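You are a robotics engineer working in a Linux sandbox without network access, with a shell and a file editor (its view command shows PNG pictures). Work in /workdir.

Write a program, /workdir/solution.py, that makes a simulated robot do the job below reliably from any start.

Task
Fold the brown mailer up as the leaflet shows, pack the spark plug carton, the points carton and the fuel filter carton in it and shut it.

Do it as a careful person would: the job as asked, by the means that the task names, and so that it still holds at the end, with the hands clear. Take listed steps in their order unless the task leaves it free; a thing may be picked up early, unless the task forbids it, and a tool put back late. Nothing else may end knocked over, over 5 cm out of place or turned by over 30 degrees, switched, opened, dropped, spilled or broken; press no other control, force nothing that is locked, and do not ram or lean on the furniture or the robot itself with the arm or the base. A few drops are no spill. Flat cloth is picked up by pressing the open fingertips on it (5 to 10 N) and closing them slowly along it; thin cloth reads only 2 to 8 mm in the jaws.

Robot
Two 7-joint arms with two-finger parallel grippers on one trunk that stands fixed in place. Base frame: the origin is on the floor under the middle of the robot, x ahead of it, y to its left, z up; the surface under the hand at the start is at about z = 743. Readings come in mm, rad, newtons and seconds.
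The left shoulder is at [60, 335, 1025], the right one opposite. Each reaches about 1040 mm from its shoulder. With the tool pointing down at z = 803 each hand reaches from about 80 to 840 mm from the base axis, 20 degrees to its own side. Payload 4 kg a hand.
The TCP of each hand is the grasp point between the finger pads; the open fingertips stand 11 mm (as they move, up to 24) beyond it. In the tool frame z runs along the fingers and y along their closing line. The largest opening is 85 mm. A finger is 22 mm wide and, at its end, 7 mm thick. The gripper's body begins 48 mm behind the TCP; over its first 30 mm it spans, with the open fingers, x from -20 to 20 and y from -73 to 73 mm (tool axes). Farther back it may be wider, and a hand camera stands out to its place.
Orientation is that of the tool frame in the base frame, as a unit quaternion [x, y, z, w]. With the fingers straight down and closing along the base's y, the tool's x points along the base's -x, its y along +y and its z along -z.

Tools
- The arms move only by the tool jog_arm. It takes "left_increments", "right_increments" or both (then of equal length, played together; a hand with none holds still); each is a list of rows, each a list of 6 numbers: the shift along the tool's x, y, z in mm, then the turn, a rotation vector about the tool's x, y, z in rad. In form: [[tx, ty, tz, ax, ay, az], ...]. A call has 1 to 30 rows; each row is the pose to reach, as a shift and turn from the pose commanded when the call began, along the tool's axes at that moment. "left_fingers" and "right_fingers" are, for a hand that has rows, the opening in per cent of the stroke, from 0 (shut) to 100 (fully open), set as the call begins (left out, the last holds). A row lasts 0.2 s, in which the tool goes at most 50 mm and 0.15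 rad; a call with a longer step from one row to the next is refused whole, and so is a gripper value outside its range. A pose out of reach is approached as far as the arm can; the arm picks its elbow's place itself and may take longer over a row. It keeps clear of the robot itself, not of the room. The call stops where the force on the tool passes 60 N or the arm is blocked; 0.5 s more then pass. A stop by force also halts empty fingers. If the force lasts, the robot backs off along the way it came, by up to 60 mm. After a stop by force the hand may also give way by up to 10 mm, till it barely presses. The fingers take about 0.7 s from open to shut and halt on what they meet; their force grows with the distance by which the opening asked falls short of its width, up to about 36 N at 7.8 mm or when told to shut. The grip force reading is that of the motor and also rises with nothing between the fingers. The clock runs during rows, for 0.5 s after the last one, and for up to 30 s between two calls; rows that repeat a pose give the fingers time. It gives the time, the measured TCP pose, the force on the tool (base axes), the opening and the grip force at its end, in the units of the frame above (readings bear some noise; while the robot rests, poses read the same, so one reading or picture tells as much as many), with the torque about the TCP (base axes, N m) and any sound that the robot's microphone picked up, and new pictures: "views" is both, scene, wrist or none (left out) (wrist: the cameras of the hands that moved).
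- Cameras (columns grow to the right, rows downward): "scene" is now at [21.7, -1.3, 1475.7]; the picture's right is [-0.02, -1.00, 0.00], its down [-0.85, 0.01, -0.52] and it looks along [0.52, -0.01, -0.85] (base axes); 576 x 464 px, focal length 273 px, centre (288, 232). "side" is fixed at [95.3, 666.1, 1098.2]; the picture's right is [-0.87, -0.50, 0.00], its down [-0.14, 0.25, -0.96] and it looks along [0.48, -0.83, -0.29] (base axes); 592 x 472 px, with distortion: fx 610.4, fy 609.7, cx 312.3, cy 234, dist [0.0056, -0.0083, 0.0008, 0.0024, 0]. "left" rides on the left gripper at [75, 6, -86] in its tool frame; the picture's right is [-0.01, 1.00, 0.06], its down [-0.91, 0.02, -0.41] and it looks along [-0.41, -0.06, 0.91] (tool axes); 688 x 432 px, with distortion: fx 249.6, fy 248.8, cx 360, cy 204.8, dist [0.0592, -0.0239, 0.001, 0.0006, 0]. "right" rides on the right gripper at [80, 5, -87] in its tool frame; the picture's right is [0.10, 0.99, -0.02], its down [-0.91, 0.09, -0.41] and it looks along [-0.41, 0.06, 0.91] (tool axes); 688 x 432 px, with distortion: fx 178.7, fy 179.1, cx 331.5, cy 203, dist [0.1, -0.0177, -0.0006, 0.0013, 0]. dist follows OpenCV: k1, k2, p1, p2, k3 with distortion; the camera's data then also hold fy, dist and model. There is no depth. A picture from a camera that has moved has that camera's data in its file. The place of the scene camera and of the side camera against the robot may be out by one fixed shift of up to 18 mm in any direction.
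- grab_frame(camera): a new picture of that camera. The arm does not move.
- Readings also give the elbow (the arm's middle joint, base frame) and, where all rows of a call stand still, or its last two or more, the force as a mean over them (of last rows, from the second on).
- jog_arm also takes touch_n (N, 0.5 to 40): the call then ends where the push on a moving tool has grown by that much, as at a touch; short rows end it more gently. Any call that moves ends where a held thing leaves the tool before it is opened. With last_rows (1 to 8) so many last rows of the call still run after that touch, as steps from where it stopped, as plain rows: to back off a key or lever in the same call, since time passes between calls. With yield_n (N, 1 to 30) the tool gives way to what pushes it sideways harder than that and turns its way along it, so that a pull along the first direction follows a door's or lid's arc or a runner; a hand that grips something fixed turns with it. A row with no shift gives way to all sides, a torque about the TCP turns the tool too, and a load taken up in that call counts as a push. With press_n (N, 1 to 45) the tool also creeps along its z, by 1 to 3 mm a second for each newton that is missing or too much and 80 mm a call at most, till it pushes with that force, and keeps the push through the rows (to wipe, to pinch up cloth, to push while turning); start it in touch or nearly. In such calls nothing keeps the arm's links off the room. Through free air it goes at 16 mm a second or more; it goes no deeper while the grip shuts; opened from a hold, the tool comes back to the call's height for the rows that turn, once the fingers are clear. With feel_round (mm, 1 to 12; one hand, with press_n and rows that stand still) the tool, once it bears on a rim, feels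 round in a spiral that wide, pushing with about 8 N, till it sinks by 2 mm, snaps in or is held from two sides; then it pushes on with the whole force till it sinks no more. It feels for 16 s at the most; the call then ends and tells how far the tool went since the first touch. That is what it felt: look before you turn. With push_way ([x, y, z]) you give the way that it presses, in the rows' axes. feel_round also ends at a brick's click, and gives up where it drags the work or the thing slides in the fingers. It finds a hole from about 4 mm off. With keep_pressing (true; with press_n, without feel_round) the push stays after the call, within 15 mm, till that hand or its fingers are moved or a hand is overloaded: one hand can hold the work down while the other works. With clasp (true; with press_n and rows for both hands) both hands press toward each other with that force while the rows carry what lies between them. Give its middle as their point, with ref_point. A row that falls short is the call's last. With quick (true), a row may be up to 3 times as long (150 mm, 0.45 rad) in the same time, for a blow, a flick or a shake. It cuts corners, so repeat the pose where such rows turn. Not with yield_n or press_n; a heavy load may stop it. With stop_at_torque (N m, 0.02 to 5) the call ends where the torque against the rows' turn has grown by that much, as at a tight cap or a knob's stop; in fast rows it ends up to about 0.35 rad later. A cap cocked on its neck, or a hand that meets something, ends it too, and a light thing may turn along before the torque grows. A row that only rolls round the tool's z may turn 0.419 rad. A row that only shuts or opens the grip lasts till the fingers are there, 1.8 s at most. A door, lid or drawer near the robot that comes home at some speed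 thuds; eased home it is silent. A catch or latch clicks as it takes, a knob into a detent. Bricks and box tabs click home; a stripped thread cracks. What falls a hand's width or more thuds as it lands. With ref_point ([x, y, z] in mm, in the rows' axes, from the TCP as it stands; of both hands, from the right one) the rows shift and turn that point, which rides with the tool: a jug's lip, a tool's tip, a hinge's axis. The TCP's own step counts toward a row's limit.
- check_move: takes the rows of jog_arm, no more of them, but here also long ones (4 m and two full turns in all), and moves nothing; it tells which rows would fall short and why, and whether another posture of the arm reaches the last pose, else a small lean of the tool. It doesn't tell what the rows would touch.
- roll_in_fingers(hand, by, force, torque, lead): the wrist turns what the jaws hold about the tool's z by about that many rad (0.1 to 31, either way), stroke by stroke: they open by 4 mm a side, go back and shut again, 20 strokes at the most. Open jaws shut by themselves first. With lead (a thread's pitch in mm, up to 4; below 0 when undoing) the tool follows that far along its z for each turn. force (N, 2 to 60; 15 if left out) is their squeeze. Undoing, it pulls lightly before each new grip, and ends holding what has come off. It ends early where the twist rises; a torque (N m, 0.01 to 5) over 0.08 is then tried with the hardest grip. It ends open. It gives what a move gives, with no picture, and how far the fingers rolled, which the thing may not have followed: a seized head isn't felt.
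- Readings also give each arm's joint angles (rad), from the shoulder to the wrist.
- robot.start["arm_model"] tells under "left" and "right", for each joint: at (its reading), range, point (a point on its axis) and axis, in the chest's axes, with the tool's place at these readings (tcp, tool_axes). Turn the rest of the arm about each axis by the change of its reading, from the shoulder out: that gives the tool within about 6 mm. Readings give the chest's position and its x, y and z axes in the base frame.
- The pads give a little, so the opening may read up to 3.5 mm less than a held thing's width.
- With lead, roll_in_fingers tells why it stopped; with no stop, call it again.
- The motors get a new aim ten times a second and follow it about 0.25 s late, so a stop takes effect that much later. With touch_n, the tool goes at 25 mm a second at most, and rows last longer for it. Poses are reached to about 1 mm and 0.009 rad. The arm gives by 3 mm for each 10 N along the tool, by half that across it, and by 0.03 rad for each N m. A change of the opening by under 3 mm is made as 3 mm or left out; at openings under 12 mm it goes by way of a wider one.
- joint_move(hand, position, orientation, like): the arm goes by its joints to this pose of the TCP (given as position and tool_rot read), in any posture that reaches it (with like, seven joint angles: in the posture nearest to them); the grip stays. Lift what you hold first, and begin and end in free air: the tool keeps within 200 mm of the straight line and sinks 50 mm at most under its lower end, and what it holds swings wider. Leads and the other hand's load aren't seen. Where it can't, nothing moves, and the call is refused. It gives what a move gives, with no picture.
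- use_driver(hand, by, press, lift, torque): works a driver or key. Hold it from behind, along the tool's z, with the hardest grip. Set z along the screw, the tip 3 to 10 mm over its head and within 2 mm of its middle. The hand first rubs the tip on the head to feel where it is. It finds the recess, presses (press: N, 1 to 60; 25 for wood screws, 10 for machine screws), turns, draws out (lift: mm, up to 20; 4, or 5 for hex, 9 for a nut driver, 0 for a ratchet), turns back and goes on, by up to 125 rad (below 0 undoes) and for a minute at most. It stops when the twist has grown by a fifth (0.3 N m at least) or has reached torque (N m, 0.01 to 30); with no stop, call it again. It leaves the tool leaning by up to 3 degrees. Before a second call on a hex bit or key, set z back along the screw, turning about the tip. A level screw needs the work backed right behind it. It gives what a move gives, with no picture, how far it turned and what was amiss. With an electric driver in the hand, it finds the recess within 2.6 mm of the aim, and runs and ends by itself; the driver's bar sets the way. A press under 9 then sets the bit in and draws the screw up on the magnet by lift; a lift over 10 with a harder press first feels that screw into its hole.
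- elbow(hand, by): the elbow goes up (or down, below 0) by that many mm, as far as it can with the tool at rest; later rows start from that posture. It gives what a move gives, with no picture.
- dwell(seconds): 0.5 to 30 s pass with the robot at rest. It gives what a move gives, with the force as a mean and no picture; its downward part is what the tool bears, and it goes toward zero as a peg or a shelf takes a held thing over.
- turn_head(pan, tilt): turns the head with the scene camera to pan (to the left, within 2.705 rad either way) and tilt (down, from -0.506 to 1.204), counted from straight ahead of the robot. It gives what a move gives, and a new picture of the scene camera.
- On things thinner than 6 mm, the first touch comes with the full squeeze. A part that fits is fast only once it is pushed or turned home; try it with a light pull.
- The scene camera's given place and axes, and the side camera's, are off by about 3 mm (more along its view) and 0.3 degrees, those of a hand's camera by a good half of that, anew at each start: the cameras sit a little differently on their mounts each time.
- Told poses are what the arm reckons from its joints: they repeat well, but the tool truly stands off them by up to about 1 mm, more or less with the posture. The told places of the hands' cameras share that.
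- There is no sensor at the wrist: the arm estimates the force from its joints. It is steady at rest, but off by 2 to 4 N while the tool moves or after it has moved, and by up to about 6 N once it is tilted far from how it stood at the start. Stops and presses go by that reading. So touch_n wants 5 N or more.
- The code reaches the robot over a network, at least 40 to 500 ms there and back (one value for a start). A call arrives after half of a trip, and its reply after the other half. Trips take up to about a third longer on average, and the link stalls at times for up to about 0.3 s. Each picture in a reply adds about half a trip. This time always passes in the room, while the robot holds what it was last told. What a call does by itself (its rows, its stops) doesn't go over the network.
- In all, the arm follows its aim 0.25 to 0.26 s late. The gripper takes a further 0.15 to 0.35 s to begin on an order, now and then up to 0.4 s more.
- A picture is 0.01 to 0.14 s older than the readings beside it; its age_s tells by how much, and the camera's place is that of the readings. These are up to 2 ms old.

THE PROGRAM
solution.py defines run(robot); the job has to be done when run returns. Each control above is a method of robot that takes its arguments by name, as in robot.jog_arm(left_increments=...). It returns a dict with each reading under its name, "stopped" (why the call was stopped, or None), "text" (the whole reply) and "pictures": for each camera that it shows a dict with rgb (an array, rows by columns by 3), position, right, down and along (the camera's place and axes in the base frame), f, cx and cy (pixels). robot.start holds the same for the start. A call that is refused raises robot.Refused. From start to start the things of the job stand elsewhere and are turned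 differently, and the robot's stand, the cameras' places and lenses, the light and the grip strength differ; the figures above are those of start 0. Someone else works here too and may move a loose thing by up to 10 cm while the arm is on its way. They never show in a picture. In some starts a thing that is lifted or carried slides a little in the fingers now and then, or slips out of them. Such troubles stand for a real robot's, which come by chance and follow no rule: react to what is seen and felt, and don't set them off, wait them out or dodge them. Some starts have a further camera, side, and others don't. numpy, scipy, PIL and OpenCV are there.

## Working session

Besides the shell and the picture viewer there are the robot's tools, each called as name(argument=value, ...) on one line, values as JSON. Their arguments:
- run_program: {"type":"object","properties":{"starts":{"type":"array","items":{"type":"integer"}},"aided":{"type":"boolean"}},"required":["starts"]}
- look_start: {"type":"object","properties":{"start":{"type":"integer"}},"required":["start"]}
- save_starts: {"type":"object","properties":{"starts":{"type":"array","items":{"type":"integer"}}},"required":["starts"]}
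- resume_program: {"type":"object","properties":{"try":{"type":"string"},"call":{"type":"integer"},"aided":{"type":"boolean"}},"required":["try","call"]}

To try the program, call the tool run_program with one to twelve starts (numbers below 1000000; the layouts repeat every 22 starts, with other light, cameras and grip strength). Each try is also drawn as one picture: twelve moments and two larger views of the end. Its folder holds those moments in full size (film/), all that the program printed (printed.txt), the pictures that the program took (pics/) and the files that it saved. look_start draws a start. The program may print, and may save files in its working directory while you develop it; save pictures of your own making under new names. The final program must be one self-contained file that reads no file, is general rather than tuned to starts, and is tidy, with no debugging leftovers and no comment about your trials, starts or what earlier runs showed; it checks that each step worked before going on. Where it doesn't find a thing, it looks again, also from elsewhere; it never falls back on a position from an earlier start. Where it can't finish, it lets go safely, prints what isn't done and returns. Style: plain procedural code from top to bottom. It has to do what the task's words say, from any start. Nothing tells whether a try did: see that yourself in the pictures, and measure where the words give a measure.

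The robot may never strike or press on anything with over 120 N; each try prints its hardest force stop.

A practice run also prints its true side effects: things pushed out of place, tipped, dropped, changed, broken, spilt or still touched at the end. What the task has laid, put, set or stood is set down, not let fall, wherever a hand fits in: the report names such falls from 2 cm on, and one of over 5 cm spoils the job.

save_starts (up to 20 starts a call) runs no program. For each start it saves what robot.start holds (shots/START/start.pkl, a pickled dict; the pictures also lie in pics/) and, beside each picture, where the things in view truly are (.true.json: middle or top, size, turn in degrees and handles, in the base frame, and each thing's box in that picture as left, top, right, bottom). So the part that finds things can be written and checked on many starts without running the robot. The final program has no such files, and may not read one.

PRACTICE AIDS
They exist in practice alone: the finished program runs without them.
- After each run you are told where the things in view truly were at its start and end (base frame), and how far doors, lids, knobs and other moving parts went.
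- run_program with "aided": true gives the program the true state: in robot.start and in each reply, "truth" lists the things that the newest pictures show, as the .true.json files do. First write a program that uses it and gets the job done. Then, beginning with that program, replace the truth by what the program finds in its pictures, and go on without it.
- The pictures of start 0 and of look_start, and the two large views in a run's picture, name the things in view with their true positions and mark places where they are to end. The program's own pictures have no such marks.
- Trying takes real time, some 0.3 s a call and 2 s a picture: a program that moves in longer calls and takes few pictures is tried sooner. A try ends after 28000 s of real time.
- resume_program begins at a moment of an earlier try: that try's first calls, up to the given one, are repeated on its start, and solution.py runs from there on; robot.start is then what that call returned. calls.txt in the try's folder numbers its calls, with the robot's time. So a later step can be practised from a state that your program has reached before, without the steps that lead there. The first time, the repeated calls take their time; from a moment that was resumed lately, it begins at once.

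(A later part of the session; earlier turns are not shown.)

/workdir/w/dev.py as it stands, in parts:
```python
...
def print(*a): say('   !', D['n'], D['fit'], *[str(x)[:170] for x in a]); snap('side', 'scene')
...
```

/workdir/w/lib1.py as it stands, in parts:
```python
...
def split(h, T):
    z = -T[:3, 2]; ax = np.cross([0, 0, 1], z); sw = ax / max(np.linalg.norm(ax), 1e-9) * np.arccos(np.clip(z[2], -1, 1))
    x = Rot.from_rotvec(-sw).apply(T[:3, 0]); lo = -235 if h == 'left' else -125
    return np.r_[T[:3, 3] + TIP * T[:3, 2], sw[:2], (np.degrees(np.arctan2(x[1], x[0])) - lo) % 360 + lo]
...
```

View /workdir/runs/067_start108/film.png

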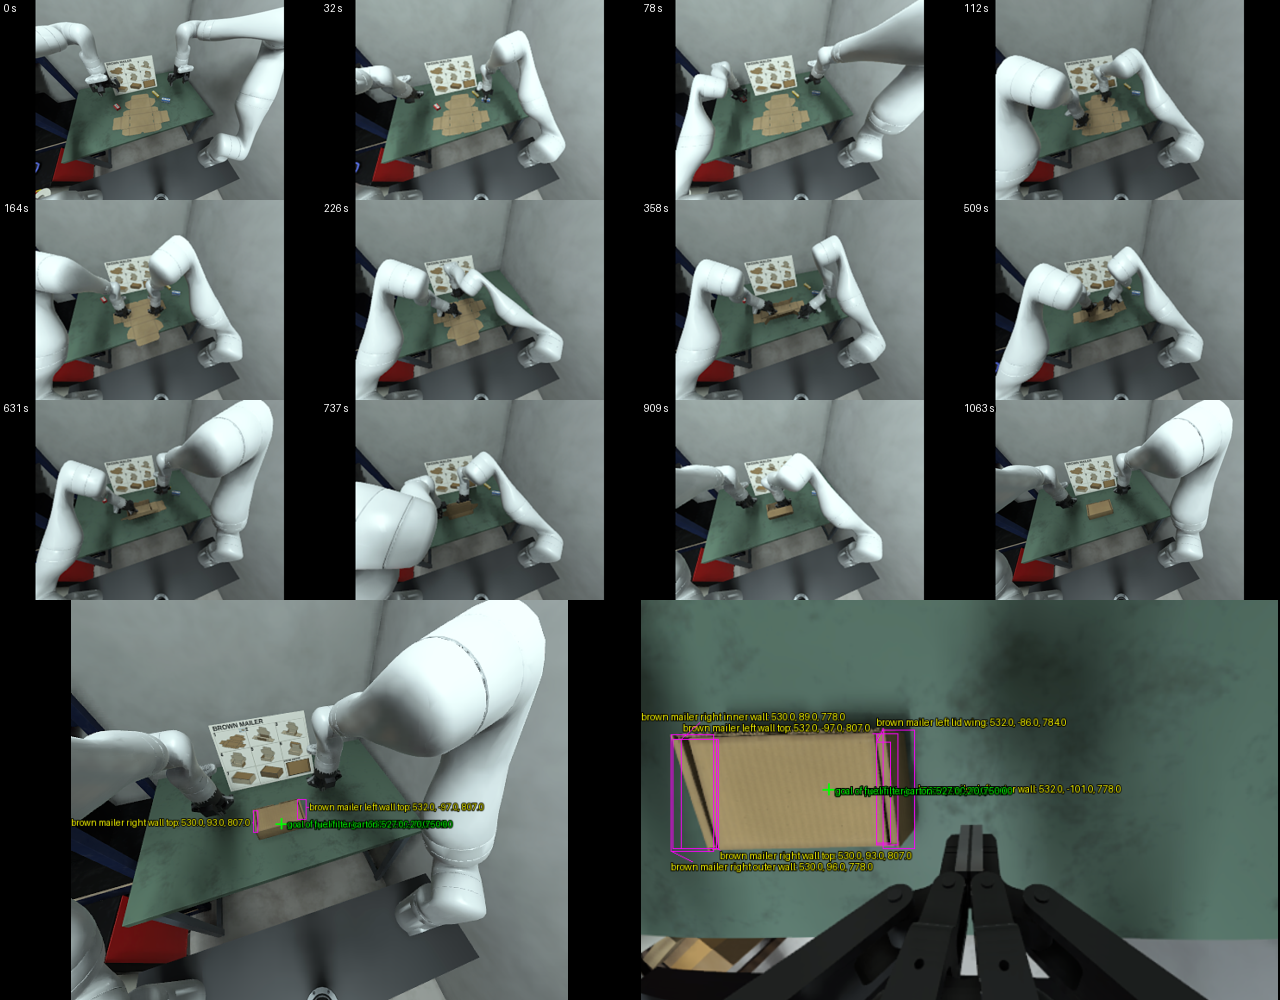

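run_program(starts=[112,113,114,115,116,117,118,119,120,121], aided=false)

```text
start 112: the program ran to its end; ended at 1036 s after 571 calls; force stops 0; side effects: none; picture: runs/068_start112/film.png
truly, at the start (base frame, mm): brown mailer middle [489.0, -146.0, 737.0], turned -98.0 degrees; spark plug carton middle [721.0, 194.0, 748.0], turned 50.0 degrees; brown mailer inside top [493.0, -146.0, 739.0], turned -98.0 degrees; points carton middle [717.0, -330.0, 749.0], turned -16.0 degrees; fuel filter carton middle [616.0, -355.0, 748.0], turned 39.0 degrees; brown mailer right wall top middle [467.0, -304.0, 737.0], turned to 0.0 degrees (shut 90.0, open 0.0); brown mailer right outer wall middle [472.0, -272.0, 737.0], turned to -0.0 degrees (shut 90.0, open 0.0); brown mailer right inner wall middle [463.0, -336.0, 737.0], turned to 0.0 degrees (shut 90.0, open 0.0); brown mailer left inner wall middle [514.0, 44.0, 737.0], turned to 0.0 degrees (shut 90.0, open 0.0); brown mailer left wall top middle [510.0, 13.0, 737.0], turned to 0.0 degrees (shut 90.0, open 0.0); brown mailer right front ear middle [389.0, -253.0, 737.0], turned to -0.0 degrees (shut 90.0, open 0.0); brown mailer right back ear middle [556.0, -276.0, 737.0], turned to 0.0 degrees (shut 90.0, open 0.0); brown mailer left outer wall middle [506.0, -19.0, 737.0], turned to -0.0 degrees (shut 90.0, open 0.0); brown mailer left back ear middle [588.0, -38.0, 737.0], turned to 0.0 degrees (shut 90.0, open 0.0); brown mailer left front ear middle [421.0, -16.0, 737.0], turned to -0.0 degrees (shut 90.0, open 0.0); brown mailer front wall middle [404.0, -134.0, 737.0], turned to 0.0 degrees (shut 90.0, open 0.0)
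truly, at the end (base frame, mm): brown mailer middle [532.0, -15.0, 737.0], turned 91.0 degrees; spark plug carton middle [531.0, -73.0, 751.0], turned 1.0 degrees; brown mailer inside top [528.0, -15.0, 739.0], turned 91.0 degrees; points carton middle [504.0, -1.0, 752.0], turned 91.0 degrees; fuel filter carton middle [553.0, -1.0, 751.0], turned 90.0 degrees; brown mailer right wall top middle [530.0, 80.0, 795.0], turned to 92.8 degrees (shut 90.0, open 0.0); brown mailer left wall top middle [534.0, -110.0, 795.0], turned to 94.2 degrees (shut 90.0, open 0.0); brown mailer right outer wall middle [530.0, 83.0, 767.0], turned to 89.5 degrees (shut 90.0, open 0.0); brown mailer left outer wall middle [534.0, -114.0, 767.0], turned to 89.5 degrees (shut 90.0, open 0.0); brown mailer right lid wing middle [530.0, 69.0, 772.0], turned to 98.2 degrees (shut 90.0, open 0.0); brown mailer right back ear middle [499.0, 79.0, 765.0], turned to 89.5 degrees (shut 90.0, open 0.0); brown mailer right inner wall middle [530.0, 76.0, 767.0], turned to 86.5 degrees (shut 90.0, open 0.0); brown mailer left lid wing middle [534.0, -99.0, 772.0], turned to 97.6 degrees (shut 90.0, open 0.0); brown mailer left back ear middle [503.0, -111.0, 765.0], turned to 89.5 degrees (shut 90.0, open 0.0); brown mailer left inner wall middle [534.0, -107.0, 767.0], turned to 85.1 degrees (shut 90.0, open 0.0); brown mailer right front ear middle [562.0, 81.0, 766.0], turned to 89.5 degrees (shut 90.0, open 0.0)
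truly, parts that move: brown mailer right wall top turns from 90 (shut) to 0 (open) degrees: 0 at the start, 0 to 94 on the way, 92.8 at the end; brown mailer right outer wall turns from 90 (shut) to 0 (open) degrees: -0 at the start, -0.1 to 90.5 on the way, 89.5 at the end; brown mailer right inner wall turns from 90 (shut) to 0 (open) degrees: 0 at the start, 0 to 109.8 on the way, 86.5 at the end; brown mailer left inner wall turns from 90 (shut) to 0 (open) degrees: 0 at the start, 0 to 107.9 on the way, 85.1 at the end; brown mailer left wall top turns from 90 (shut) to 0 (open) degrees: 0 at the start, 0 to 98.3 on the way, 94.2 at the end; brown mailer right front ear turns from 90 (shut) to 0 (open) degrees: -0 at the start, -78.1 to 160.6 on the way, 89.5 at the end; brown mailer right back ear turns from 90 (shut) to 0 (open) degrees: 0 at the start, -78.8 to 163.2 on the way, 89.5 at the end; brown mailer left outer wall turns from 90 (shut) to 0 (open) degrees: -0 at the start, -0 to 90.5 on the way, 89.5 at the end
The mailer is folded, packed and shut.

start 113: the program ran to its end; ended at 950 s after 566 calls; force stops 0; side effects: none; picture: runs/068_start113/film.png
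truly, at the start (base frame, mm): brown mailer middle [504.0, -95.0, 736.0], turned -62.0 degrees; spark plug carton middle [685.0, -266.0, 748.0], turned -114.0 degrees; brown mailer inside top [507.0, -93.0, 738.0], turned -62.0 degrees; points carton middle [758.0, 365.0, 747.0], turned 172.0 degrees; fuel filter carton middle [452.0, -340.0, 748.0], turned 142.0 degrees; brown mailer right inner wall middle [595.0, -264.0, 736.0], turned to 0.0 degrees (shut 90.0, open 0.0); brown mailer right front ear middle [487.0, -241.0, 736.0], turned to -0.0 degrees (shut 90.0, open 0.0); brown mailer right wall top middle [580.0, -236.0, 736.0], turned to 0.0 degrees (shut 90.0, open 0.0); brown mailer right outer wall middle [564.0, -207.0, 736.0], turned to -0.0 degrees (shut 90.0, open 0.0); brown mailer left inner wall middle [412.0, 73.0, 736.0], turned to 0.0 degrees (shut 90.0, open 0.0); brown mailer left wall top middle [427.0, 45.0, 736.0], turned to 0.0 degrees (shut 90.0, open 0.0); brown mailer left outer wall middle [443.0, 17.0, 736.0], turned to -0.0 degrees (shut 90.0, open 0.0); brown mailer left back ear middle [520.0, 50.0, 736.0], turned to 0.0 degrees (shut 90.0, open 0.0); brown mailer right back ear middle [635.0, -160.0, 736.0], turned to 0.0 degrees (shut 90.0, open 0.0); brown mailer front wall middle [429.0, -136.0, 736.0], turned to 0.0 degrees (shut 90.0, open 0.0); brown mailer left front ear middle [372.0, -30.0, 736.0], turned to -0.0 degrees (shut 90.0, open 0.0)
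truly, at the end (base frame, mm): brown mailer middle [534.0, 21.0, 736.0], turned 90.0 degrees; spark plug carton middle [532.0, -37.0, 751.0], turned 179.0 degrees; brown mailer inside top [530.0, 21.0, 738.0], turned 90.0 degrees; points carton middle [510.0, 37.0, 750.0], turned 89.0 degrees; fuel filter carton middle [558.0, 35.0, 751.0], turned 90.0 degrees; brown mailer right wall top middle [534.0, 117.0, 794.0], turned to 92.7 degrees (shut 90.0, open 0.0); brown mailer left wall top middle [534.0, -74.0, 794.0], turned to 93.6 degrees (shut 90.0, open 0.0); brown mailer right outer wall middle [534.0, 120.0, 766.0], turned to 89.5 degrees (shut 90.0, open 0.0); brown mailer left outer wall middle [534.0, -77.0, 766.0], turned to 89.5 degrees (shut 90.0, open 0.0); brown mailer right lid wing middle [534.0, 106.0, 771.0], turned to 97.2 degrees (shut 90.0, open 0.0); brown mailer right back ear middle [503.0, 116.0, 764.0], turned to 89.5 degrees (shut 90.0, open 0.0); brown mailer right inner wall middle [534.0, 113.0, 766.0], turned to 86.6 degrees (shut 90.0, open 0.0); brown mailer left lid wing middle [533.0, -63.0, 771.0], turned to 97.6 degrees (shut 90.0, open 0.0); brown mailer left back ear middle [503.0, -74.0, 764.0], turned to 89.5 degrees (shut 90.0, open 0.0); brown mailer left inner wall middle [534.0, -70.0, 765.0], turned to 85.7 degrees (shut 90.0, open 0.0); brown mailer right front ear middle [566.0, 116.0, 764.0], turned to 89.5 degrees (shut 90.0, open 0.0)
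truly, parts that move: brown mailer right inner wall turns from 90 (shut) to 0 (open) degrees: 0 at the start, 0 to 109.8 on the way, 86.6 at the end; brown mailer right front ear turns from 90 (shut) to 0 (open) degrees: -0 at the start, -78 to 163.3 on the way, 89.5 at the end; brown mailer right wall top turns from 90 (shut) to 0 (open) degrees: 0 at the start, 0 to 94 on the way, 92.7 at the end; brown mailer right outer wall turns from 90 (shut) to 0 (open) degrees: -0 at the start, -0.1 to 90.5 on the way, 89.5 at the end; brown mailer left inner wall turns from 90 (shut) to 0 (open) degrees: 0 at the start, 0 to 108.4 on the way, 85.7 at the end; brown mailer left wall top turns from 90 (shut) to 0 (open) degrees: 0 at the start, 0 to 94.9 on the way, 93.6 at the end; brown mailer left outer wall turns from 90 (shut) to 0 (open) degrees: -0 at the start, -0 to 90.4 on the way, 89.5 at the end; brown mailer left back ear turns from 90 (shut) to 0 (open) degrees: 0 at the start, -78.8 to 159.8 on the way, 89.5 at the end
The mailer is folded, packed and shut.

start 114: the program ran to its end; ended at 922 s after 527 calls; force stops 0; side effects: none; picture: runs/068_start114/film.png
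truly, at the start (base frame, mm): brown mailer middle [565.0, 68.0, 737.0], turned 99.0 degrees; spark plug carton middle [593.0, -357.0, 748.0], turned 99.0 degrees; brown mailer inside top [561.0, 67.0, 739.0], turned 99.0 degrees; points carton middle [671.0, 442.0, 748.0], turned 66.0 degrees; fuel filter carton middle [680.0, -217.0, 748.0], turned -134.0 degrees; brown mailer right outer wall middle [545.0, 193.0, 737.0], turned to -0.0 degrees (shut 90.0, open 0.0); brown mailer right wall top middle [540.0, 225.0, 737.0], turned to 0.0 degrees (shut 90.0, open 0.0); brown mailer right back ear middle [463.0, 173.0, 737.0], turned to 0.0 degrees (shut 90.0, open 0.0); brown mailer right inner wall middle [535.0, 257.0, 737.0], turned to 0.0 degrees (shut 90.0, open 0.0); brown mailer right front ear middle [629.0, 199.0, 737.0], turned to -0.0 degrees (shut 90.0, open 0.0); brown mailer right lid wing middle [380.0, 148.0, 737.0], turned to 0.0 degrees (shut 90.0, open 0.0); brown mailer back wall middle [480.0, 54.0, 737.0], turned to -0.0 degrees (shut 90.0, open 0.0); brown mailer front wall middle [649.0, 81.0, 737.0], turned to 0.0 degrees (shut 90.0, open 0.0); brown mailer lid middle [397.0, 41.0, 737.0], turned to -0.0 degrees (shut 90.0, open 0.0); brown mailer left lid wing middle [413.0, -66.0, 737.0], turned to 0.0 degrees (shut 90.0, open 0.0); brown mailer left back ear middle [500.0, -64.0, 737.0], turned to 0.0 degrees (shut 90.0, open 0.0)
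truly, at the end (base frame, mm): brown mailer middle [538.0, 31.0, 737.0], turned 91.0 degrees; spark plug carton middle [534.0, -28.0, 751.0], turned -179.0 degrees; brown mailer inside top [534.0, 31.0, 739.0], turned 91.0 degrees; points carton middle [513.0, 46.0, 751.0], turned 91.0 degrees; fuel filter carton middle [557.0, 45.0, 751.0], turned -89.0 degrees; brown mailer right wall top middle [537.0, 126.0, 795.0], turned to 92.8 degrees (shut 90.0, open 0.0); brown mailer left wall top middle [539.0, -64.0, 795.0], turned to 93.5 degrees (shut 90.0, open 0.0); brown mailer right outer wall middle [537.0, 129.0, 767.0], turned to 89.5 degrees (shut 90.0, open 0.0); brown mailer left outer wall middle [539.0, -68.0, 767.0], turned to 89.5 degrees (shut 90.0, open 0.0); brown mailer right lid wing middle [537.0, 115.0, 772.0], turned to 97.9 degrees (shut 90.0, open 0.0); brown mailer right back ear middle [506.0, 125.0, 764.0], turned to 89.5 degrees (shut 90.0, open 0.0); brown mailer right inner wall middle [537.0, 122.0, 766.0], turned to 86.5 degrees (shut 90.0, open 0.0); brown mailer left lid wing middle [539.0, -54.0, 772.0], turned to 97.3 degrees (shut 90.0, open 0.0); brown mailer left back ear middle [508.0, -65.0, 764.0], turned to 89.5 degrees (shut 90.0, open 0.0); brown mailer left inner wall middle [539.0, -61.0, 766.0], turned to 85.8 degrees (shut 90.0, open 0.0); brown mailer right front ear middle [569.0, 126.0, 765.0], turned to 89.5 degrees (shut 90.0, open 0.0)
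truly, parts that move: brown mailer right outer wall turns from 90 (shut) to 0 (open) degrees: -0 at the start, -0 to 90.5 on the way, 89.5 at the end; brown mailer right wall top turns from 90 (shut) to 0 (open) degrees: 0 at the start, 0 to 96.8 on the way, 92.8 at the end; brown mailer right back ear turns from 90 (shut) to 0 (open) degrees: 0 at the start, -78.9 to 161.6 on the way, 89.5 at the end; brown mailer right inner wall turns from 90 (shut) to 0 (open) degrees: 0 at the start, 0 to 109.4 on the way, 86.5 at the end; brown mailer right front ear turns from 90 (shut) to 0 (open) degrees: -0 at the start, -78.9 to 161.6 on the way, 89.5 at the end; brown mailer right lid wing turns from 90 (shut) to 0 (open) degrees: 0 at the start, 0 to 172 on the way, 97.9 at the end; brown mailer back wall turns from 90 (shut) to 0 (open) degrees: -0 at the start, -0 to 161.1 on the way, 91.2 at the end; brown mailer front wall turns from 90 (shut) to 0 (open) degrees: 0 at the start, 0 to 161.4 on the way, 89.2 at the end
The mailer is folded, packed and shut.

start 115: the program ran to its end; ended at 1018 s after 550 calls; force stops 0; side effects: none; picture: runs/068_start115/film.png
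truly, at the start (base frame, mm): brown mailer middle [497.0, 75.0, 737.0], turned 42.0 degrees; spark plug carton middle [424.0, -370.0, 749.0], turned -4.0 degrees; brown mailer inside top [494.0, 78.0, 739.0], turned 42.0 degrees; points carton middle [539.0, 318.0, 747.0], turned 98.0 degrees; fuel filter carton middle [625.0, -147.0, 748.0], turned -80.0 degrees; brown mailer left front ear middle [463.0, -67.0, 737.0], turned to -0.0 degrees (shut 90.0, open 0.0); brown mailer right back ear middle [531.0, 217.0, 737.0], turned to 0.0 degrees (shut 90.0, open 0.0); brown mailer right lid wing middle [465.0, 274.0, 737.0], turned to 0.0 degrees (shut 90.0, open 0.0); brown mailer back wall middle [440.0, 139.0, 737.0], turned to -0.0 degrees (shut 90.0, open 0.0); brown mailer lid middle [384.0, 202.0, 737.0], turned to -0.0 degrees (shut 90.0, open 0.0); brown mailer right outer wall middle [592.0, 160.0, 737.0], turned to -0.0 degrees (shut 90.0, open 0.0); brown mailer right wall top middle [616.0, 181.0, 737.0], turned to 0.0 degrees (shut 90.0, open 0.0); brown mailer front wall middle [553.0, 11.0, 737.0], turned to 0.0 degrees (shut 90.0, open 0.0); brown mailer right inner wall middle [640.0, 202.0, 737.0], turned to 0.0 degrees (shut 90.0, open 0.0); brown mailer left wall top middle [377.0, -31.0, 737.0], turned to 0.0 degrees (shut 90.0, open 0.0); brown mailer left inner wall middle [353.0, -52.0, 737.0], turned to 0.0 degrees (shut 90.0, open 0.0)
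truly, at the end (base frame, mm): brown mailer middle [533.0, 3.0, 737.0], turned 88.0 degrees; spark plug carton middle [529.0, -53.0, 752.0], turned -2.0 degrees; brown mailer inside top [529.0, 3.0, 739.0], turned 88.0 degrees; points carton middle [508.0, 20.0, 750.0], turned 88.0 degrees; fuel filter carton middle [556.0, 18.0, 751.0], turned -93.0 degrees; brown mailer left wall top middle [530.0, -92.0, 795.0], turned to 94.3 degrees (shut 90.0, open 0.0); brown mailer right wall top middle [536.0, 98.0, 795.0], turned to 93.9 degrees (shut 90.0, open 0.0); brown mailer left outer wall middle [530.0, -96.0, 767.0], turned to 89.5 degrees (shut 90.0, open 0.0); brown mailer right outer wall middle [536.0, 101.0, 767.0], turned to 89.5 degrees (shut 90.0, open 0.0); brown mailer left lid wing middle [530.0, -81.0, 772.0], turned to 98.2 degrees (shut 90.0, open 0.0); brown mailer right lid wing middle [536.0, 87.0, 772.0], turned to 98.6 degrees (shut 90.0, open 0.0); brown mailer left back ear middle [499.0, -91.0, 765.0], turned to 89.5 degrees (shut 90.0, open 0.0); brown mailer right back ear middle [505.0, 99.0, 765.0], turned to 89.5 degrees (shut 90.0, open 0.0); brown mailer left inner wall middle [530.0, -89.0, 766.0], turned to 85.0 degrees (shut 90.0, open 0.0); brown mailer right inner wall middle [536.0, 94.0, 766.0], turned to 85.4 degrees (shut 90.0, open 0.0); brown mailer left front ear middle [562.0, -93.0, 765.0], turned to 89.5 degrees (shut 90.0, open 0.0)
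truly, parts that move: brown mailer left front ear turns from 90 (shut) to 0 (open) degrees: -0 at the start, -77.9 to 161.8 on the way, 89.5 at the end; brown mailer right back ear turns from 90 (shut) to 0 (open) degrees: 0 at the start, -78.3 to 161.3 on the way, 89.5 at the end; brown mailer right lid wing turns from 90 (shut) to 0 (open) degrees: 0 at the start, 0 to 172 on the way, 98.6 at the end; brown mailer back wall turns from 90 (shut) to 0 (open) degrees: -0 at the start, -0 to 160.9 on the way, 91.2 at the end; brown mailer lid turns from 90 (shut) to 0 (open) degrees: -0 at the start, -83.6 to 91.2 on the way, 91.2 at the end; brown mailer right outer wall turns from 90 (shut) to 0 (open) degrees: -0 at the start, -0 to 90.5 on the way, 89.5 at the end; brown mailer right wall top turns from 90 (shut) to 0 (open) degrees: 0 at the start, 0 to 94 on the way, 93.9 at the end; brown mailer front wall turns from 90 (shut) to 0 (open) degrees: 0 at the start, 0 to 160.9 on the way, 89.2 at the end
The mailer is folded, packed and shut.

start 116: the program ran to its end; ended at 968 s after 508 calls; force stops 0; side effects: none; picture: runs/068_start116/film.png
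truly, at the start (base frame, mm): brown mailer middle [727.0, 198.0, 747.0], turned 101.0 degrees; spark plug carton middle [554.0, 371.0, 758.0], turned -31.0 degrees; brown mailer inside top [723.0, 198.0, 748.0], turned 101.0 degrees; points carton middle [769.0, -317.0, 757.0], turned 64.0 degrees; fuel filter carton middle [655.0, -389.0, 758.0], turned -156.0 degrees; brown mailer right lid wing middle [539.0, 273.0, 747.0], turned to 0.0 degrees (shut 90.0, open 0.0); brown mailer tuck flap middle [482.0, 151.0, 747.0], turned to -0.0 degrees (shut 90.0, open 0.0); brown mailer lid middle [561.0, 166.0, 747.0], turned to -0.0 degrees (shut 90.0, open 0.0); brown mailer right back ear middle [622.0, 300.0, 747.0], turned to 0.0 degrees (shut 90.0, open 0.0); brown mailer back wall middle [643.0, 182.0, 747.0], turned to -0.0 degrees (shut 90.0, open 0.0); brown mailer left lid wing middle [580.0, 60.0, 747.0], turned to 0.0 degrees (shut 90.0, open 0.0); brown mailer right outer wall middle [703.0, 324.0, 747.0], turned to -0.0 degrees (shut 90.0, open 0.0); brown mailer right wall top middle [697.0, 355.0, 747.0], turned to 0.0 degrees (shut 90.0, open 0.0); brown mailer right inner wall middle [691.0, 387.0, 747.0], turned to 0.0 degrees (shut 90.0, open 0.0); brown mailer left back ear middle [667.0, 65.0, 747.0], turned to 0.0 degrees (shut 90.0, open 0.0); brown mailer left inner wall middle [763.0, 10.0, 747.0], turned to 0.0 degrees (shut 90.0, open 0.0)
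truly, at the end (base frame, mm): brown mailer middle [540.0, 29.0, 747.0], turned 92.0 degrees; spark plug carton middle [540.0, -29.0, 761.0], turned 2.0 degrees; brown mailer inside top [536.0, 29.0, 748.0], turned 92.0 degrees; points carton middle [515.0, 42.0, 760.0], turned 91.0 degrees; fuel filter carton middle [560.0, 44.0, 761.0], turned -88.0 degrees; brown mailer right wall top middle [537.0, 124.0, 805.0], turned to 92.7 degrees (shut 90.0, open 0.0); brown mailer left wall top middle [543.0, -66.0, 805.0], turned to 93.1 degrees (shut 90.0, open 0.0); brown mailer right outer wall middle [537.0, 127.0, 776.0], turned to 89.5 degrees (shut 90.0, open 0.0); brown mailer left outer wall middle [543.0, -70.0, 776.0], turned to 89.5 degrees (shut 90.0, open 0.0); brown mailer right lid wing middle [537.0, 113.0, 781.0], turned to 97.7 degrees (shut 90.0, open 0.0); brown mailer right back ear middle [506.0, 123.0, 774.0], turned to 89.8 degrees (shut 90.0, open 0.0); brown mailer right inner wall middle [538.0, 120.0, 776.0], turned to 86.6 degrees (shut 90.0, open 0.0); brown mailer left lid wing middle [543.0, -55.0, 781.0], turned to 98.5 degrees (shut 90.0, open 0.0); brown mailer left back ear middle [512.0, -67.0, 774.0], turned to 89.5 degrees (shut 90.0, open 0.0); brown mailer left inner wall middle [543.0, -63.0, 776.0], turned to 86.2 degrees (shut 90.0, open 0.0); brown mailer right front ear middle [569.0, 125.0, 775.0], turned to 89.7 degrees (shut 90.0, open 0.0)
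truly, parts that move: brown mailer right lid wing turns from 90 (shut) to 0 (open) degrees: 0 at the start, -0.3 to 172 on the way, 97.7 at the end; brown mailer tuck flap turns from 90 (shut) to 0 (open) degrees: -0 at the start, -0 to 114.8 on the way, 88.4 at the end; brown mailer lid turns from 90 (shut) to 0 (open) degrees: -0 at the start, -83.5 to 91.2 on the way, 91.2 at the end; brown mailer right back ear turns from 90 (shut) to 0 (open) degrees: 0 at the start, -78.4 to 163.2 on the way, 89.8 at the end; brown mailer back wall turns from 90 (shut) to 0 (open) degrees: -0 at the start, -0.2 to 160.9 on the way, 91.2 at the end; brown mailer left lid wing turns from 90 (shut) to 0 (open) degrees: 0 at the start, 0 to 172 on the way, 98.5 at the end; brown mailer right outer wall turns from 90 (shut) to 0 (open) degrees: -0 at the start, -0.1 to 90.5 on the way, 89.5 at the end; brown mailer right wall top turns from 90 (shut) to 0 (open) degrees: 0 at the start, 0 to 94 on the way, 92.7 at the end
The mailer is folded, packed and shut.

start 117: the program ran to its end; ended at 976 s after 552 calls; force stops 0; side effects: none; picture: runs/068_start117/film.png
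truly, at the start (base frame, mm): brown mailer middle [473.0, -117.0, 744.0], turned -104.0 degrees; spark plug carton middle [616.0, -483.0, 755.0], turned 41.0 degrees; brown mailer inside top [477.0, -118.0, 745.0], turned -104.0 degrees; points carton middle [512.0, -422.0, 753.0], turned 118.0 degrees; fuel filter carton middle [560.0, 188.0, 755.0], turned 53.0 degrees; brown mailer left front ear middle [420.0, 20.0, 744.0], turned to -0.0 degrees (shut 90.0, open 0.0); brown mailer front wall middle [390.0, -97.0, 744.0], turned to 0.0 degrees (shut 90.0, open 0.0); brown mailer left outer wall middle [503.0, 7.0, 744.0], turned to -0.0 degrees (shut 90.0, open 0.0); brown mailer left wall top middle [511.0, 38.0, 744.0], turned to 0.0 degrees (shut 90.0, open 0.0); brown mailer left inner wall middle [519.0, 69.0, 744.0], turned to 0.0 degrees (shut 90.0, open 0.0); brown mailer right inner wall middle [427.0, -303.0, 744.0], turned to 0.0 degrees (shut 90.0, open 0.0); brown mailer left back ear middle [583.0, -21.0, 744.0], turned to 0.0 degrees (shut 90.0, open 0.0); brown mailer right front ear middle [362.0, -213.0, 744.0], turned to -0.0 degrees (shut 90.0, open 0.0); brown mailer right wall top middle [434.0, -272.0, 744.0], turned to 0.0 degrees (shut 90.0, open 0.0); brown mailer back wall middle [556.0, -138.0, 744.0], turned to -0.0 degrees (shut 90.0, open 0.0); brown mailer right back ear middle [526.0, -254.0, 744.0], turned to 0.0 degrees (shut 90.0, open 0.0)
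truly, at the end (base frame, mm): brown mailer middle [529.0, -11.0, 744.0], turned 91.0 degrees; spark plug carton middle [528.0, -69.0, 758.0], turned 1.0 degrees; brown mailer inside top [525.0, -11.0, 745.0], turned 91.0 degrees; points carton middle [506.0, 3.0, 756.0], turned 91.0 degrees; fuel filter carton middle [550.0, 4.0, 758.0], turned 91.0 degrees; brown mailer left wall top middle [530.0, -107.0, 801.0], turned to 93.8 degrees (shut 90.0, open 0.0); brown mailer right wall top middle [527.0, 84.0, 802.0], turned to 93.1 degrees (shut 90.0, open 0.0); brown mailer left outer wall middle [530.0, -110.0, 773.0], turned to 89.5 degrees (shut 90.0, open 0.0); brown mailer right outer wall middle [527.0, 87.0, 773.0], turned to 89.5 degrees (shut 90.0, open 0.0); brown mailer left lid wing middle [530.0, -96.0, 778.0], turned to 97.8 degrees (shut 90.0, open 0.0); brown mailer left back ear middle [499.0, -107.0, 771.0], turned to 89.5 degrees (shut 90.0, open 0.0); brown mailer right lid wing middle [527.0, 73.0, 778.0], turned to 97.5 degrees (shut 90.0, open 0.0); brown mailer left inner wall middle [530.0, -103.0, 773.0], turned to 85.4 degrees (shut 90.0, open 0.0); brown mailer right back ear middle [496.0, 83.0, 771.0], turned to 89.5 degrees (shut 90.0, open 0.0); brown mailer right inner wall middle [527.0, 80.0, 773.0], turned to 86.2 degrees (shut 90.0, open 0.0); brown mailer left front ear middle [562.0, -106.0, 772.0], turned to 89.5 degrees (shut 90.0, open 0.0)
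truly, parts that move: brown mailer left front ear turns from 90 (shut) to 0 (open) degrees: -0 at the start, -78.1 to 161.8 on the way, 89.5 at the end; brown mailer front wall turns from 90 (shut) to 0 (open) degrees: 0 at the start, 0 to 161 on the way, 89.2 at the end; brown mailer left outer wall turns from 90 (shut) to 0 (open) degrees: -0 at the start, -0 to 90.5 on the way, 89.5 at the end; brown mailer left wall top turns from 90 (shut) to 0 (open) degrees: 0 at the start, 0 to 95 on the way, 93.8 at the end; brown mailer left inner wall turns from 90 (shut) to 0 (open) degrees: 0 at the start, 0 to 108.4 on the way, 85.4 at the end; brown mailer right inner wall turns from 90 (shut) to 0 (open) degrees: 0 at the start, 0 to 109.8 on the way, 86.2 at the end; brown mailer left back ear turns from 90 (shut) to 0 (open) degrees: 0 at the start, -78.4 to 163.7 on the way, 89.5 at the end; brown mailer right front ear turns from 90 (shut) to 0 (open) degrees: -0 at the start, -78.1 to 163.1 on the way, 89.5 at the end
The mailer is folded, packed and shut.

start 118: the program ran to its end; ended at 977 s after 553 calls; force stops 0; side effects: none; picture: runs/068_start118/film.png
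truly, at the start (base frame, mm): brown mailer middle [538.0, -173.0, 740.0], turned -74.0 degrees; spark plug carton middle [742.0, 176.0, 750.0], turned 104.0 degrees; brown mailer inside top [542.0, -172.0, 741.0], turned -74.0 degrees; points carton middle [685.0, -485.0, 750.0], turned -130.0 degrees; fuel filter carton middle [451.0, -415.0, 751.0], turned 141.0 degrees; brown mailer left front ear middle [424.0, -80.0, 740.0], turned to -0.0 degrees (shut 90.0, open 0.0); brown mailer left inner wall middle [485.0, 12.0, 740.0], turned to 0.0 degrees (shut 90.0, open 0.0); brown mailer left wall top middle [494.0, -19.0, 740.0], turned to 0.0 degrees (shut 90.0, open 0.0); brown mailer right inner wall middle [590.0, -357.0, 740.0], turned to 0.0 degrees (shut 90.0, open 0.0); brown mailer left outer wall middle [503.0, -50.0, 740.0], turned to -0.0 degrees (shut 90.0, open 0.0); brown mailer right wall top middle [582.0, -326.0, 740.0], turned to 0.0 degrees (shut 90.0, open 0.0); brown mailer right outer wall middle [573.0, -295.0, 740.0], turned to -0.0 degrees (shut 90.0, open 0.0); brown mailer right front ear middle [490.0, -311.0, 740.0], turned to -0.0 degrees (shut 90.0, open 0.0); brown mailer left back ear middle [586.0, -34.0, 740.0], turned to 0.0 degrees (shut 90.0, open 0.0); brown mailer right back ear middle [652.0, -265.0, 740.0], turned to 0.0 degrees (shut 90.0, open 0.0); brown mailer front wall middle [456.0, -196.0, 740.0], turned to 0.0 degrees (shut 90.0, open 0.0)
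truly, at the end (base frame, mm): brown mailer middle [535.0, -58.0, 740.0], turned 86.0 degrees; spark plug carton middle [527.0, -115.0, 753.0], turned -4.0 degrees; brown mailer inside top [531.0, -58.0, 741.0], turned 86.0 degrees; points carton middle [511.0, -40.0, 753.0], turned -94.0 degrees; fuel filter carton middle [560.0, -43.0, 754.0], turned 86.0 degrees; brown mailer left wall top middle [529.0, -153.0, 798.0], turned to 94.1 degrees (shut 90.0, open 0.0); brown mailer right wall top middle [542.0, 37.0, 798.0], turned to 92.0 degrees (shut 90.0, open 0.0); brown mailer left outer wall middle [529.0, -157.0, 769.0], turned to 89.5 degrees (shut 90.0, open 0.0); brown mailer right outer wall middle [542.0, 40.0, 769.0], turned to 89.5 degrees (shut 90.0, open 0.0); brown mailer left lid wing middle [529.0, -142.0, 774.0], turned to 98.3 degrees (shut 90.0, open 0.0); brown mailer right lid wing middle [540.0, 26.0, 774.0], turned to 97.5 degrees (shut 90.0, open 0.0); brown mailer left back ear middle [498.0, -151.0, 767.0], turned to 89.5 degrees (shut 90.0, open 0.0); brown mailer right back ear middle [510.0, 39.0, 767.0], turned to 89.5 degrees (shut 90.0, open 0.0); brown mailer right inner wall middle [541.0, 33.0, 769.0], turned to 87.3 degrees (shut 90.0, open 0.0); brown mailer left inner wall middle [529.0, -150.0, 769.0], turned to 85.2 degrees (shut 90.0, open 0.0); brown mailer right front ear middle [573.0, 34.0, 768.0], turned to 89.5 degrees (shut 90.0, open 0.0)
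truly, parts that move: brown mailer left front ear turns from 90 (shut) to 0 (open) degrees: -0 at the start, -78.1 to 163.9 on the way, 89.5 at the end; brown mailer left inner wall turns from 90 (shut) to 0 (open) degrees: 0 at the start, 0 to 108.3 on the way, 85.2 at the end; brown mailer left wall top turns from 90 (shut) to 0 (open) degrees: 0 at the start, 0 to 98.6 on the way, 94.1 at the end; brown mailer right inner wall turns from 90 (shut) to 0 (open) degrees: 0 at the start, 0 to 110.1 on the way, 87.3 at the end; brown mailer left outer wall turns from 90 (shut) to 0 (open) degrees: -0 at the start, -0.1 to 90.5 on the way, 89.5 at the end; brown mailer right wall top turns from 90 (shut) to 0 (open) degrees: 0 at the start, 0 to 92.8 on the way, 92 at the end; brown mailer right outer wall turns from 90 (shut) to 0 (open) degrees: -0 at the start, -0 to 90.5 on the way, 89.5 at the end; brown mailer right front ear turns from 90 (shut) to 0 (open) degrees: -0 at the start, -78.1 to 161.9 on the way, 89.5 at the end
The mailer is folded, packed and shut.

start 119: the program ran to its end; ended at 1036 s after 571 calls; force stops 0; side effects: none; picture: runs/068_start119/film.png
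truly, at the start (base frame, mm): brown mailer middle [501.0, -200.0, 735.0], turned -97.0 degrees; spark plug carton middle [648.0, -536.0, 746.0], turned -98.0 degrees; brown mailer inside top [505.0, -201.0, 737.0], turned -97.0 degrees; points carton middle [642.0, -419.0, 746.0], turned -22.0 degrees; fuel filter carton middle [496.0, 112.0, 747.0], turned -106.0 degrees; brown mailer right inner wall middle [478.0, -390.0, 735.0], turned to 0.0 degrees (shut 90.0, open 0.0); brown mailer right wall top middle [481.0, -359.0, 735.0], turned to 0.0 degrees (shut 90.0, open 0.0); brown mailer right outer wall middle [485.0, -327.0, 735.0], turned to -0.0 degrees (shut 90.0, open 0.0); brown mailer right back ear middle [570.0, -329.0, 735.0], turned to 0.0 degrees (shut 90.0, open 0.0); brown mailer left front ear middle [432.0, -71.0, 735.0], turned to -0.0 degrees (shut 90.0, open 0.0); brown mailer right lid wing middle [657.0, -328.0, 735.0], turned to 0.0 degrees (shut 90.0, open 0.0); brown mailer right front ear middle [403.0, -309.0, 735.0], turned to -0.0 degrees (shut 90.0, open 0.0); brown mailer left wall top middle [520.0, -41.0, 735.0], turned to 0.0 degrees (shut 90.0, open 0.0); brown mailer left outer wall middle [516.0, -74.0, 735.0], turned to -0.0 degrees (shut 90.0, open 0.0); brown mailer left inner wall middle [524.0, -10.0, 735.0], turned to 0.0 degrees (shut 90.0, open 0.0); brown mailer front wall middle [416.0, -190.0, 735.0], turned to 0.0 degrees (shut 90.0, open 0.0)
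truly, at the end (base frame, mm): brown mailer middle [528.0, -81.0, 735.0], turned 92.0 degrees; spark plug carton middle [525.0, -139.0, 749.0], turned 2.0 degrees; brown mailer inside top [524.0, -81.0, 737.0], turned 92.0 degrees; points carton middle [504.0, -67.0, 749.0], turned -88.0 degrees; fuel filter carton middle [550.0, -63.0, 750.0], turned -87.0 degrees; brown mailer right wall top middle [525.0, 14.0, 793.0], turned to 92.7 degrees (shut 90.0, open 0.0); brown mailer left wall top middle [532.0, -176.0, 793.0], turned to 93.0 degrees (shut 90.0, open 0.0); brown mailer right outer wall middle [524.0, 18.0, 765.0], turned to 89.5 degrees (shut 90.0, open 0.0); brown mailer left outer wall middle [533.0, -179.0, 765.0], turned to 89.5 degrees (shut 90.0, open 0.0); brown mailer right lid wing middle [525.0, 3.0, 770.0], turned to 97.4 degrees (shut 90.0, open 0.0); brown mailer right back ear middle [494.0, 13.0, 763.0], turned to 89.5 degrees (shut 90.0, open 0.0); brown mailer right inner wall middle [525.0, 11.0, 765.0], turned to 86.6 degrees (shut 90.0, open 0.0); brown mailer left lid wing middle [532.0, -164.0, 770.0], turned to 99.1 degrees (shut 90.0, open 0.0); brown mailer left back ear middle [501.0, -177.0, 763.0], turned to 89.5 degrees (shut 90.0, open 0.0); brown mailer left inner wall middle [532.0, -172.0, 765.0], turned to 86.3 degrees (shut 90.0, open 0.0); brown mailer right front ear middle [557.0, 16.0, 764.0], turned to 89.5 degrees (shut 90.0, open 0.0)
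truly, parts that move: brown mailer right inner wall turns from 90 (shut) to 0 (open) degrees: 0 at the start, 0 to 109.7 on the way, 86.6 at the end; brown mailer right wall top turns from 90 (shut) to 0 (open) degrees: 0 at the start, 0 to 94 on the way, 92.7 at the end; brown mailer right outer wall turns from 90 (shut) to 0 (open) degrees: -0 at the start, -0 to 90.5 on the way, 89.5 at the end; brown mailer right back ear turns from 90 (shut) to 0 (open) degrees: 0 at the start, -77.9 to 164.8 on the way, 89.5 at the end; brown mailer left front ear turns from 90 (shut) to 0 (open) degrees: -0 at the start, -77.8 to 162.2 on the way, 89.5 at the end; brown mailer right lid wing turns from 90 (shut) to 0 (open) degrees: 0 at the start, 0 to 172 on the way, 97.4 at the end; brown mailer right front ear turns from 90 (shut) to 0 (open) degrees: -0 at the start, -77.8 to 161.7 on the way, 89.5 at the end; brown mailer left wall top turns from 90 (shut) to 0 (open) degrees: 0 at the start, 0 to 98.3 on the way, 93 at the end
The mailer is folded, packed and shut.

start 120: the program ran to its end; ended at 1027 s after 525 calls; force stops 0; side effects: none; picture: runs/068_start120/film.png
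truly, at the start (base frame, mm): brown mailer middle [495.0, -49.0, 734.0], turned 70.0 degrees; spark plug carton middle [347.0, -426.0, 745.0], turned 25.0 degrees; brown mailer inside top [492.0, -48.0, 735.0], turned 70.0 degrees; points carton middle [548.0, 372.0, 743.0], turned -121.0 degrees; fuel filter carton middle [355.0, -267.0, 745.0], turned -55.0 degrees; brown mailer left inner wall middle [430.0, -230.0, 734.0], turned to 0.0 degrees (shut 90.0, open 0.0); brown mailer left wall top middle [441.0, -200.0, 734.0], turned to 0.0 degrees (shut 90.0, open 0.0); brown mailer right back ear middle [457.0, 92.0, 734.0], turned to 0.0 degrees (shut 90.0, open 0.0); brown mailer left outer wall middle [452.0, -169.0, 734.0], turned to -0.0 degrees (shut 90.0, open 0.0); brown mailer left front ear middle [534.0, -191.0, 734.0], turned to -0.0 degrees (shut 90.0, open 0.0); brown mailer right outer wall middle [539.0, 71.0, 734.0], turned to -0.0 degrees (shut 90.0, open 0.0); brown mailer right lid wing middle [372.0, 110.0, 734.0], turned to 0.0 degrees (shut 90.0, open 0.0); brown mailer right wall top middle [550.0, 101.0, 734.0], turned to 0.0 degrees (shut 90.0, open 0.0); brown mailer back wall middle [415.0, -20.0, 734.0], turned to -0.0 degrees (shut 90.0, open 0.0); brown mailer right inner wall middle [560.0, 131.0, 734.0], turned to 0.0 degrees (shut 90.0, open 0.0); brown mailer lid middle [336.0, 8.0, 734.0], turned to -0.0 degrees (shut 90.0, open 0.0)
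truly, at the end (base frame, mm): brown mailer middle [514.0, -19.0, 734.0], turned 88.0 degrees; spark plug carton middle [509.0, -75.0, 748.0], turned -3.0 degrees; brown mailer inside top [510.0, -19.0, 735.0], turned 88.0 degrees; points carton middle [488.0, -4.0, 746.0], turned -92.0 degrees; fuel filter carton middle [538.0, -5.0, 748.0], turned -92.0 degrees; brown mailer right wall top middle [518.0, 76.0, 791.0], turned to 94.3 degrees (shut 90.0, open 0.0); brown mailer left wall top middle [510.0, -114.0, 791.0], turned to 94.0 degrees (shut 90.0, open 0.0); brown mailer right outer wall middle [518.0, 79.0, 763.0], turned to 89.5 degrees (shut 90.0, open 0.0); brown mailer left outer wall middle [510.0, -118.0, 763.0], turned to 89.6 degrees (shut 90.0, open 0.0); brown mailer right lid wing middle [517.0, 65.0, 768.0], turned to 97.7 degrees (shut 90.0, open 0.0); brown mailer right back ear middle [487.0, 77.0, 761.0], turned to 89.5 degrees (shut 90.0, open 0.0); brown mailer left lid wing middle [510.0, -103.0, 768.0], turned to 98.4 degrees (shut 90.0, open 0.0); brown mailer right inner wall middle [518.0, 72.0, 763.0], turned to 85.0 degrees (shut 90.0, open 0.0); brown mailer left back ear middle [479.0, -113.0, 761.0], turned to 89.5 degrees (shut 90.0, open 0.0); brown mailer left inner wall middle [510.0, -111.0, 763.0], turned to 85.2 degrees (shut 90.0, open 0.0); brown mailer right front ear middle [550.0, 75.0, 762.0], turned to 89.5 degrees (shut 90.0, open 0.0)
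truly, parts that move: brown mailer left inner wall turns from 90 (shut) to 0 (open) degrees: 0 at the start, 0 to 107.8 on the way, 85.2 at the end; brown mailer left wall top turns from 90 (shut) to 0 (open) degrees: 0 at the start, 0 to 94.1 on the way, 94 at the end; brown mailer right back ear turns from 90 (shut) to 0 (open) degrees: 0 at the start, -78.7 to 161.7 on the way, 89.5 at the end; brown mailer left outer wall turns from 90 (shut) to 0 (open) degrees: -0 at the start, -0 to 90.5 on the way, 89.6 at the end; brown mailer left front ear turns from 90 (shut) to 0 (open) degrees: -0 at the start, -78 to 161.9 on the way, 89.7 at the end; brown mailer right outer wall turns from 90 (shut) to 0 (open) degrees: -0 at the start, -0.1 to 90.5 on the way, 89.5 at the end; brown mailer right lid wing turns from 90 (shut) to 0 (open) degrees: 0 at the start, -0.3 to 172 on the way, 97.7 at the end; brown mailer right wall top turns from 90 (shut) to 0 (open) degrees: 0 at the start, 0 to 97.3 on the way, 94.3 at the end
The mailer is folded, packed and shut.

start 121: the program ran to its end; ended at 1026 s after 523 calls; force stops 0; side effects: none; picture: runs/068_start121/film.png
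truly, at the start (base frame, mm): brown mailer middle [636.0, 143.0, 740.0], turned 100.0 degrees; spark plug carton middle [610.0, -351.0, 751.0], turned -149.0 degrees; brown mailer inside top [632.0, 142.0, 741.0], turned 100.0 degrees; points carton middle [683.0, 461.0, 750.0], turned -107.0 degrees; fuel filter carton middle [568.0, -197.0, 751.0], turned -28.0 degrees; brown mailer right lid wing middle [450.0, 221.0, 740.0], turned to 0.0 degrees (shut 90.0, open 0.0); brown mailer right back ear middle [533.0, 247.0, 740.0], turned to 0.0 degrees (shut 90.0, open 0.0); brown mailer right wall top middle [609.0, 300.0, 740.0], turned to 0.0 degrees (shut 90.0, open 0.0); brown mailer right outer wall middle [615.0, 268.0, 740.0], turned to -0.0 degrees (shut 90.0, open 0.0); brown mailer right inner wall middle [604.0, 332.0, 740.0], turned to 0.0 degrees (shut 90.0, open 0.0); brown mailer lid middle [469.0, 114.0, 740.0], turned to -0.0 degrees (shut 90.0, open 0.0); brown mailer back wall middle [552.0, 128.0, 740.0], turned to -0.0 degrees (shut 90.0, open 0.0); brown mailer tuck flap middle [390.0, 101.0, 740.0], turned to -0.0 degrees (shut 90.0, open 0.0); brown mailer left lid wing middle [486.0, 7.0, 740.0], turned to 0.0 degrees (shut 90.0, open 0.0); brown mailer right front ear middle [699.0, 275.0, 740.0], turned to -0.0 degrees (shut 90.0, open 0.0); brown mailer left back ear middle [573.0, 10.0, 740.0], turned to 0.0 degrees (shut 90.0, open 0.0)
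truly, at the end (base frame, mm): brown mailer middle [533.0, 32.0, 740.0], turned 91.0 degrees; spark plug carton middle [532.0, -25.0, 754.0], turned -179.0 degrees; brown mailer inside top [529.0, 32.0, 741.0], turned 91.0 degrees; points carton middle [508.0, 49.0, 753.0], turned -89.0 degrees; fuel filter carton middle [556.0, 49.0, 754.0], turned -89.0 degrees; brown mailer right wall top middle [531.0, 128.0, 798.0], turned to 93.2 degrees (shut 90.0, open 0.0); brown mailer left wall top middle [535.0, -63.0, 798.0], turned to 92.8 degrees (shut 90.0, open 0.0); brown mailer right outer wall middle [531.0, 131.0, 769.0], turned to 89.5 degrees (shut 90.0, open 0.0); brown mailer left outer wall middle [535.0, -66.0, 769.0], turned to 89.5 degrees (shut 90.0, open 0.0); brown mailer right lid wing middle [531.0, 116.0, 775.0], turned to 98.5 degrees (shut 90.0, open 0.0); brown mailer right back ear middle [500.0, 127.0, 767.0], turned to 89.5 degrees (shut 90.0, open 0.0); brown mailer right inner wall middle [531.0, 124.0, 769.0], turned to 86.1 degrees (shut 90.0, open 0.0); brown mailer left lid wing middle [534.0, -52.0, 775.0], turned to 97.6 degrees (shut 90.0, open 0.0); brown mailer left back ear middle [504.0, -63.0, 767.0], turned to 89.5 degrees (shut 90.0, open 0.0); brown mailer left inner wall middle [535.0, -59.0, 769.0], turned to 86.5 degrees (shut 90.0, open 0.0); brown mailer right front ear middle [563.0, 128.0, 768.0], turned to 89.6 degrees (shut 90.0, open 0.0)
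truly, parts that move: brown mailer right lid wing turns from 90 (shut) to 0 (open) degrees: 0 at the start, -0.2 to 172 on the way, 98.5 at the end; brown mailer right back ear turns from 90 (shut) to 0 (open) degrees: 0 at the start, -77.6 to 161.2 on the way, 89.5 at the end; brown mailer right wall top turns from 90 (shut) to 0 (open) degrees: 0 at the start, 0 to 94 on the way, 93.2 at the end; brown mailer right outer wall turns from 90 (shut) to 0 (open) degrees: -0 at the start, -0.1 to 90.5 on the way, 89.5 at the end; brown mailer right inner wall turns from 90 (shut) to 0 (open) degrees: 0 at the start, 0 to 109.7 on the way, 86.1 at the end; brown mailer lid turns from 90 (shut) to 0 (open) degrees: -0 at the start, -83.2 to 91.2 on the way, 91.2 at the end; brown mailer back wall turns from 90 (shut) to 0 (open) degrees: -0 at the start, -0 to 160.7 on the way, 91.2 at the end; brown mailer tuck flap turns from 90 (shut) to 0 (open) degrees: -0 at the start, -1.4 to 116.2 on the way, 88.4 at the end
The mailer is folded, packed and shut.
```

```bash
cd /workdir && python - <<'E'
from PIL import Image, ImageDraw
import glob
fs=sorted(glob.glob('runs/067_start*/film.png'))+sorted(glob.glob('runs/068_start*/film.png'))
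W,H=400,250
m=Image.new('RGB',(W*4,H*6))
for i,f in enumerate(fs):
    im=Image.open(f).convert('RGB')
    c=im.crop((640,600,1280,1000)).resize((W,H))
    ImageDraw.Draw(c).text((4,4),f.split('/')[1],fill=(255,255,255))
    m.paste(c,((i%4)*W,(i//4)*H))
m.save('w/ends_067_068.png')
print(len(fs))
E
for d in runs/067_start* runs/068_start*; do echo "$d: $(cat $d/printed.txt | tr '\n' '|')"; done; md5sum solution.py; grep -nE "open\(|pickle|truth|imwrite|\.save\(" solution.py
```

```text
22
runs/067_start100: The mailer is folded, packed and shut.|
runs/067_start101: The mailer is folded, packed and shut.|
runs/067_start102: The mailer is folded, packed and shut.|
runs/067_start103: The mailer is folded, packed and shut.|
runs/067_start104: The mailer is folded, packed and shut.|
runs/067_start105: The mailer is folded, packed and shut.|
runs/067_start106: The mailer is folded, packed and shut.|
runs/067_start107: The mailer is folded, packed and shut.|
runs/067_start108: Did not manage to fold the right ears.|The mailer is folded, packed and shut.|
runs/067_start109: The mailer is folded, packed and shut.|
runs/067_start110: The mailer is folded, packed and shut.|
runs/067_start111: The mailer is folded, packed and shut.|
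runs/068_start112: The mailer is folded, packed and shut.|
runs/068_start113: The mailer is folded, packed and shut.|
runs/068_start114: The mailer is folded, packed and shut.|
runs/068_start115: The mailer is folded, packed and shut.|
runs/068_start116: The mailer is folded, packed and shut.|
runs/068_start117: The mailer is folded, packed and shut.|
runs/068_start118: The mailer is folded, packed and shut.|
runs/068_start119: The mailer is folded, packed and shut.|
runs/068_start120: The mailer is folded, packed and shut.|
runs/068_start121: The mailer is folded, packed and shut.|
8c427c7ed992fe42de42504fa42b1eeb  solution.py
```

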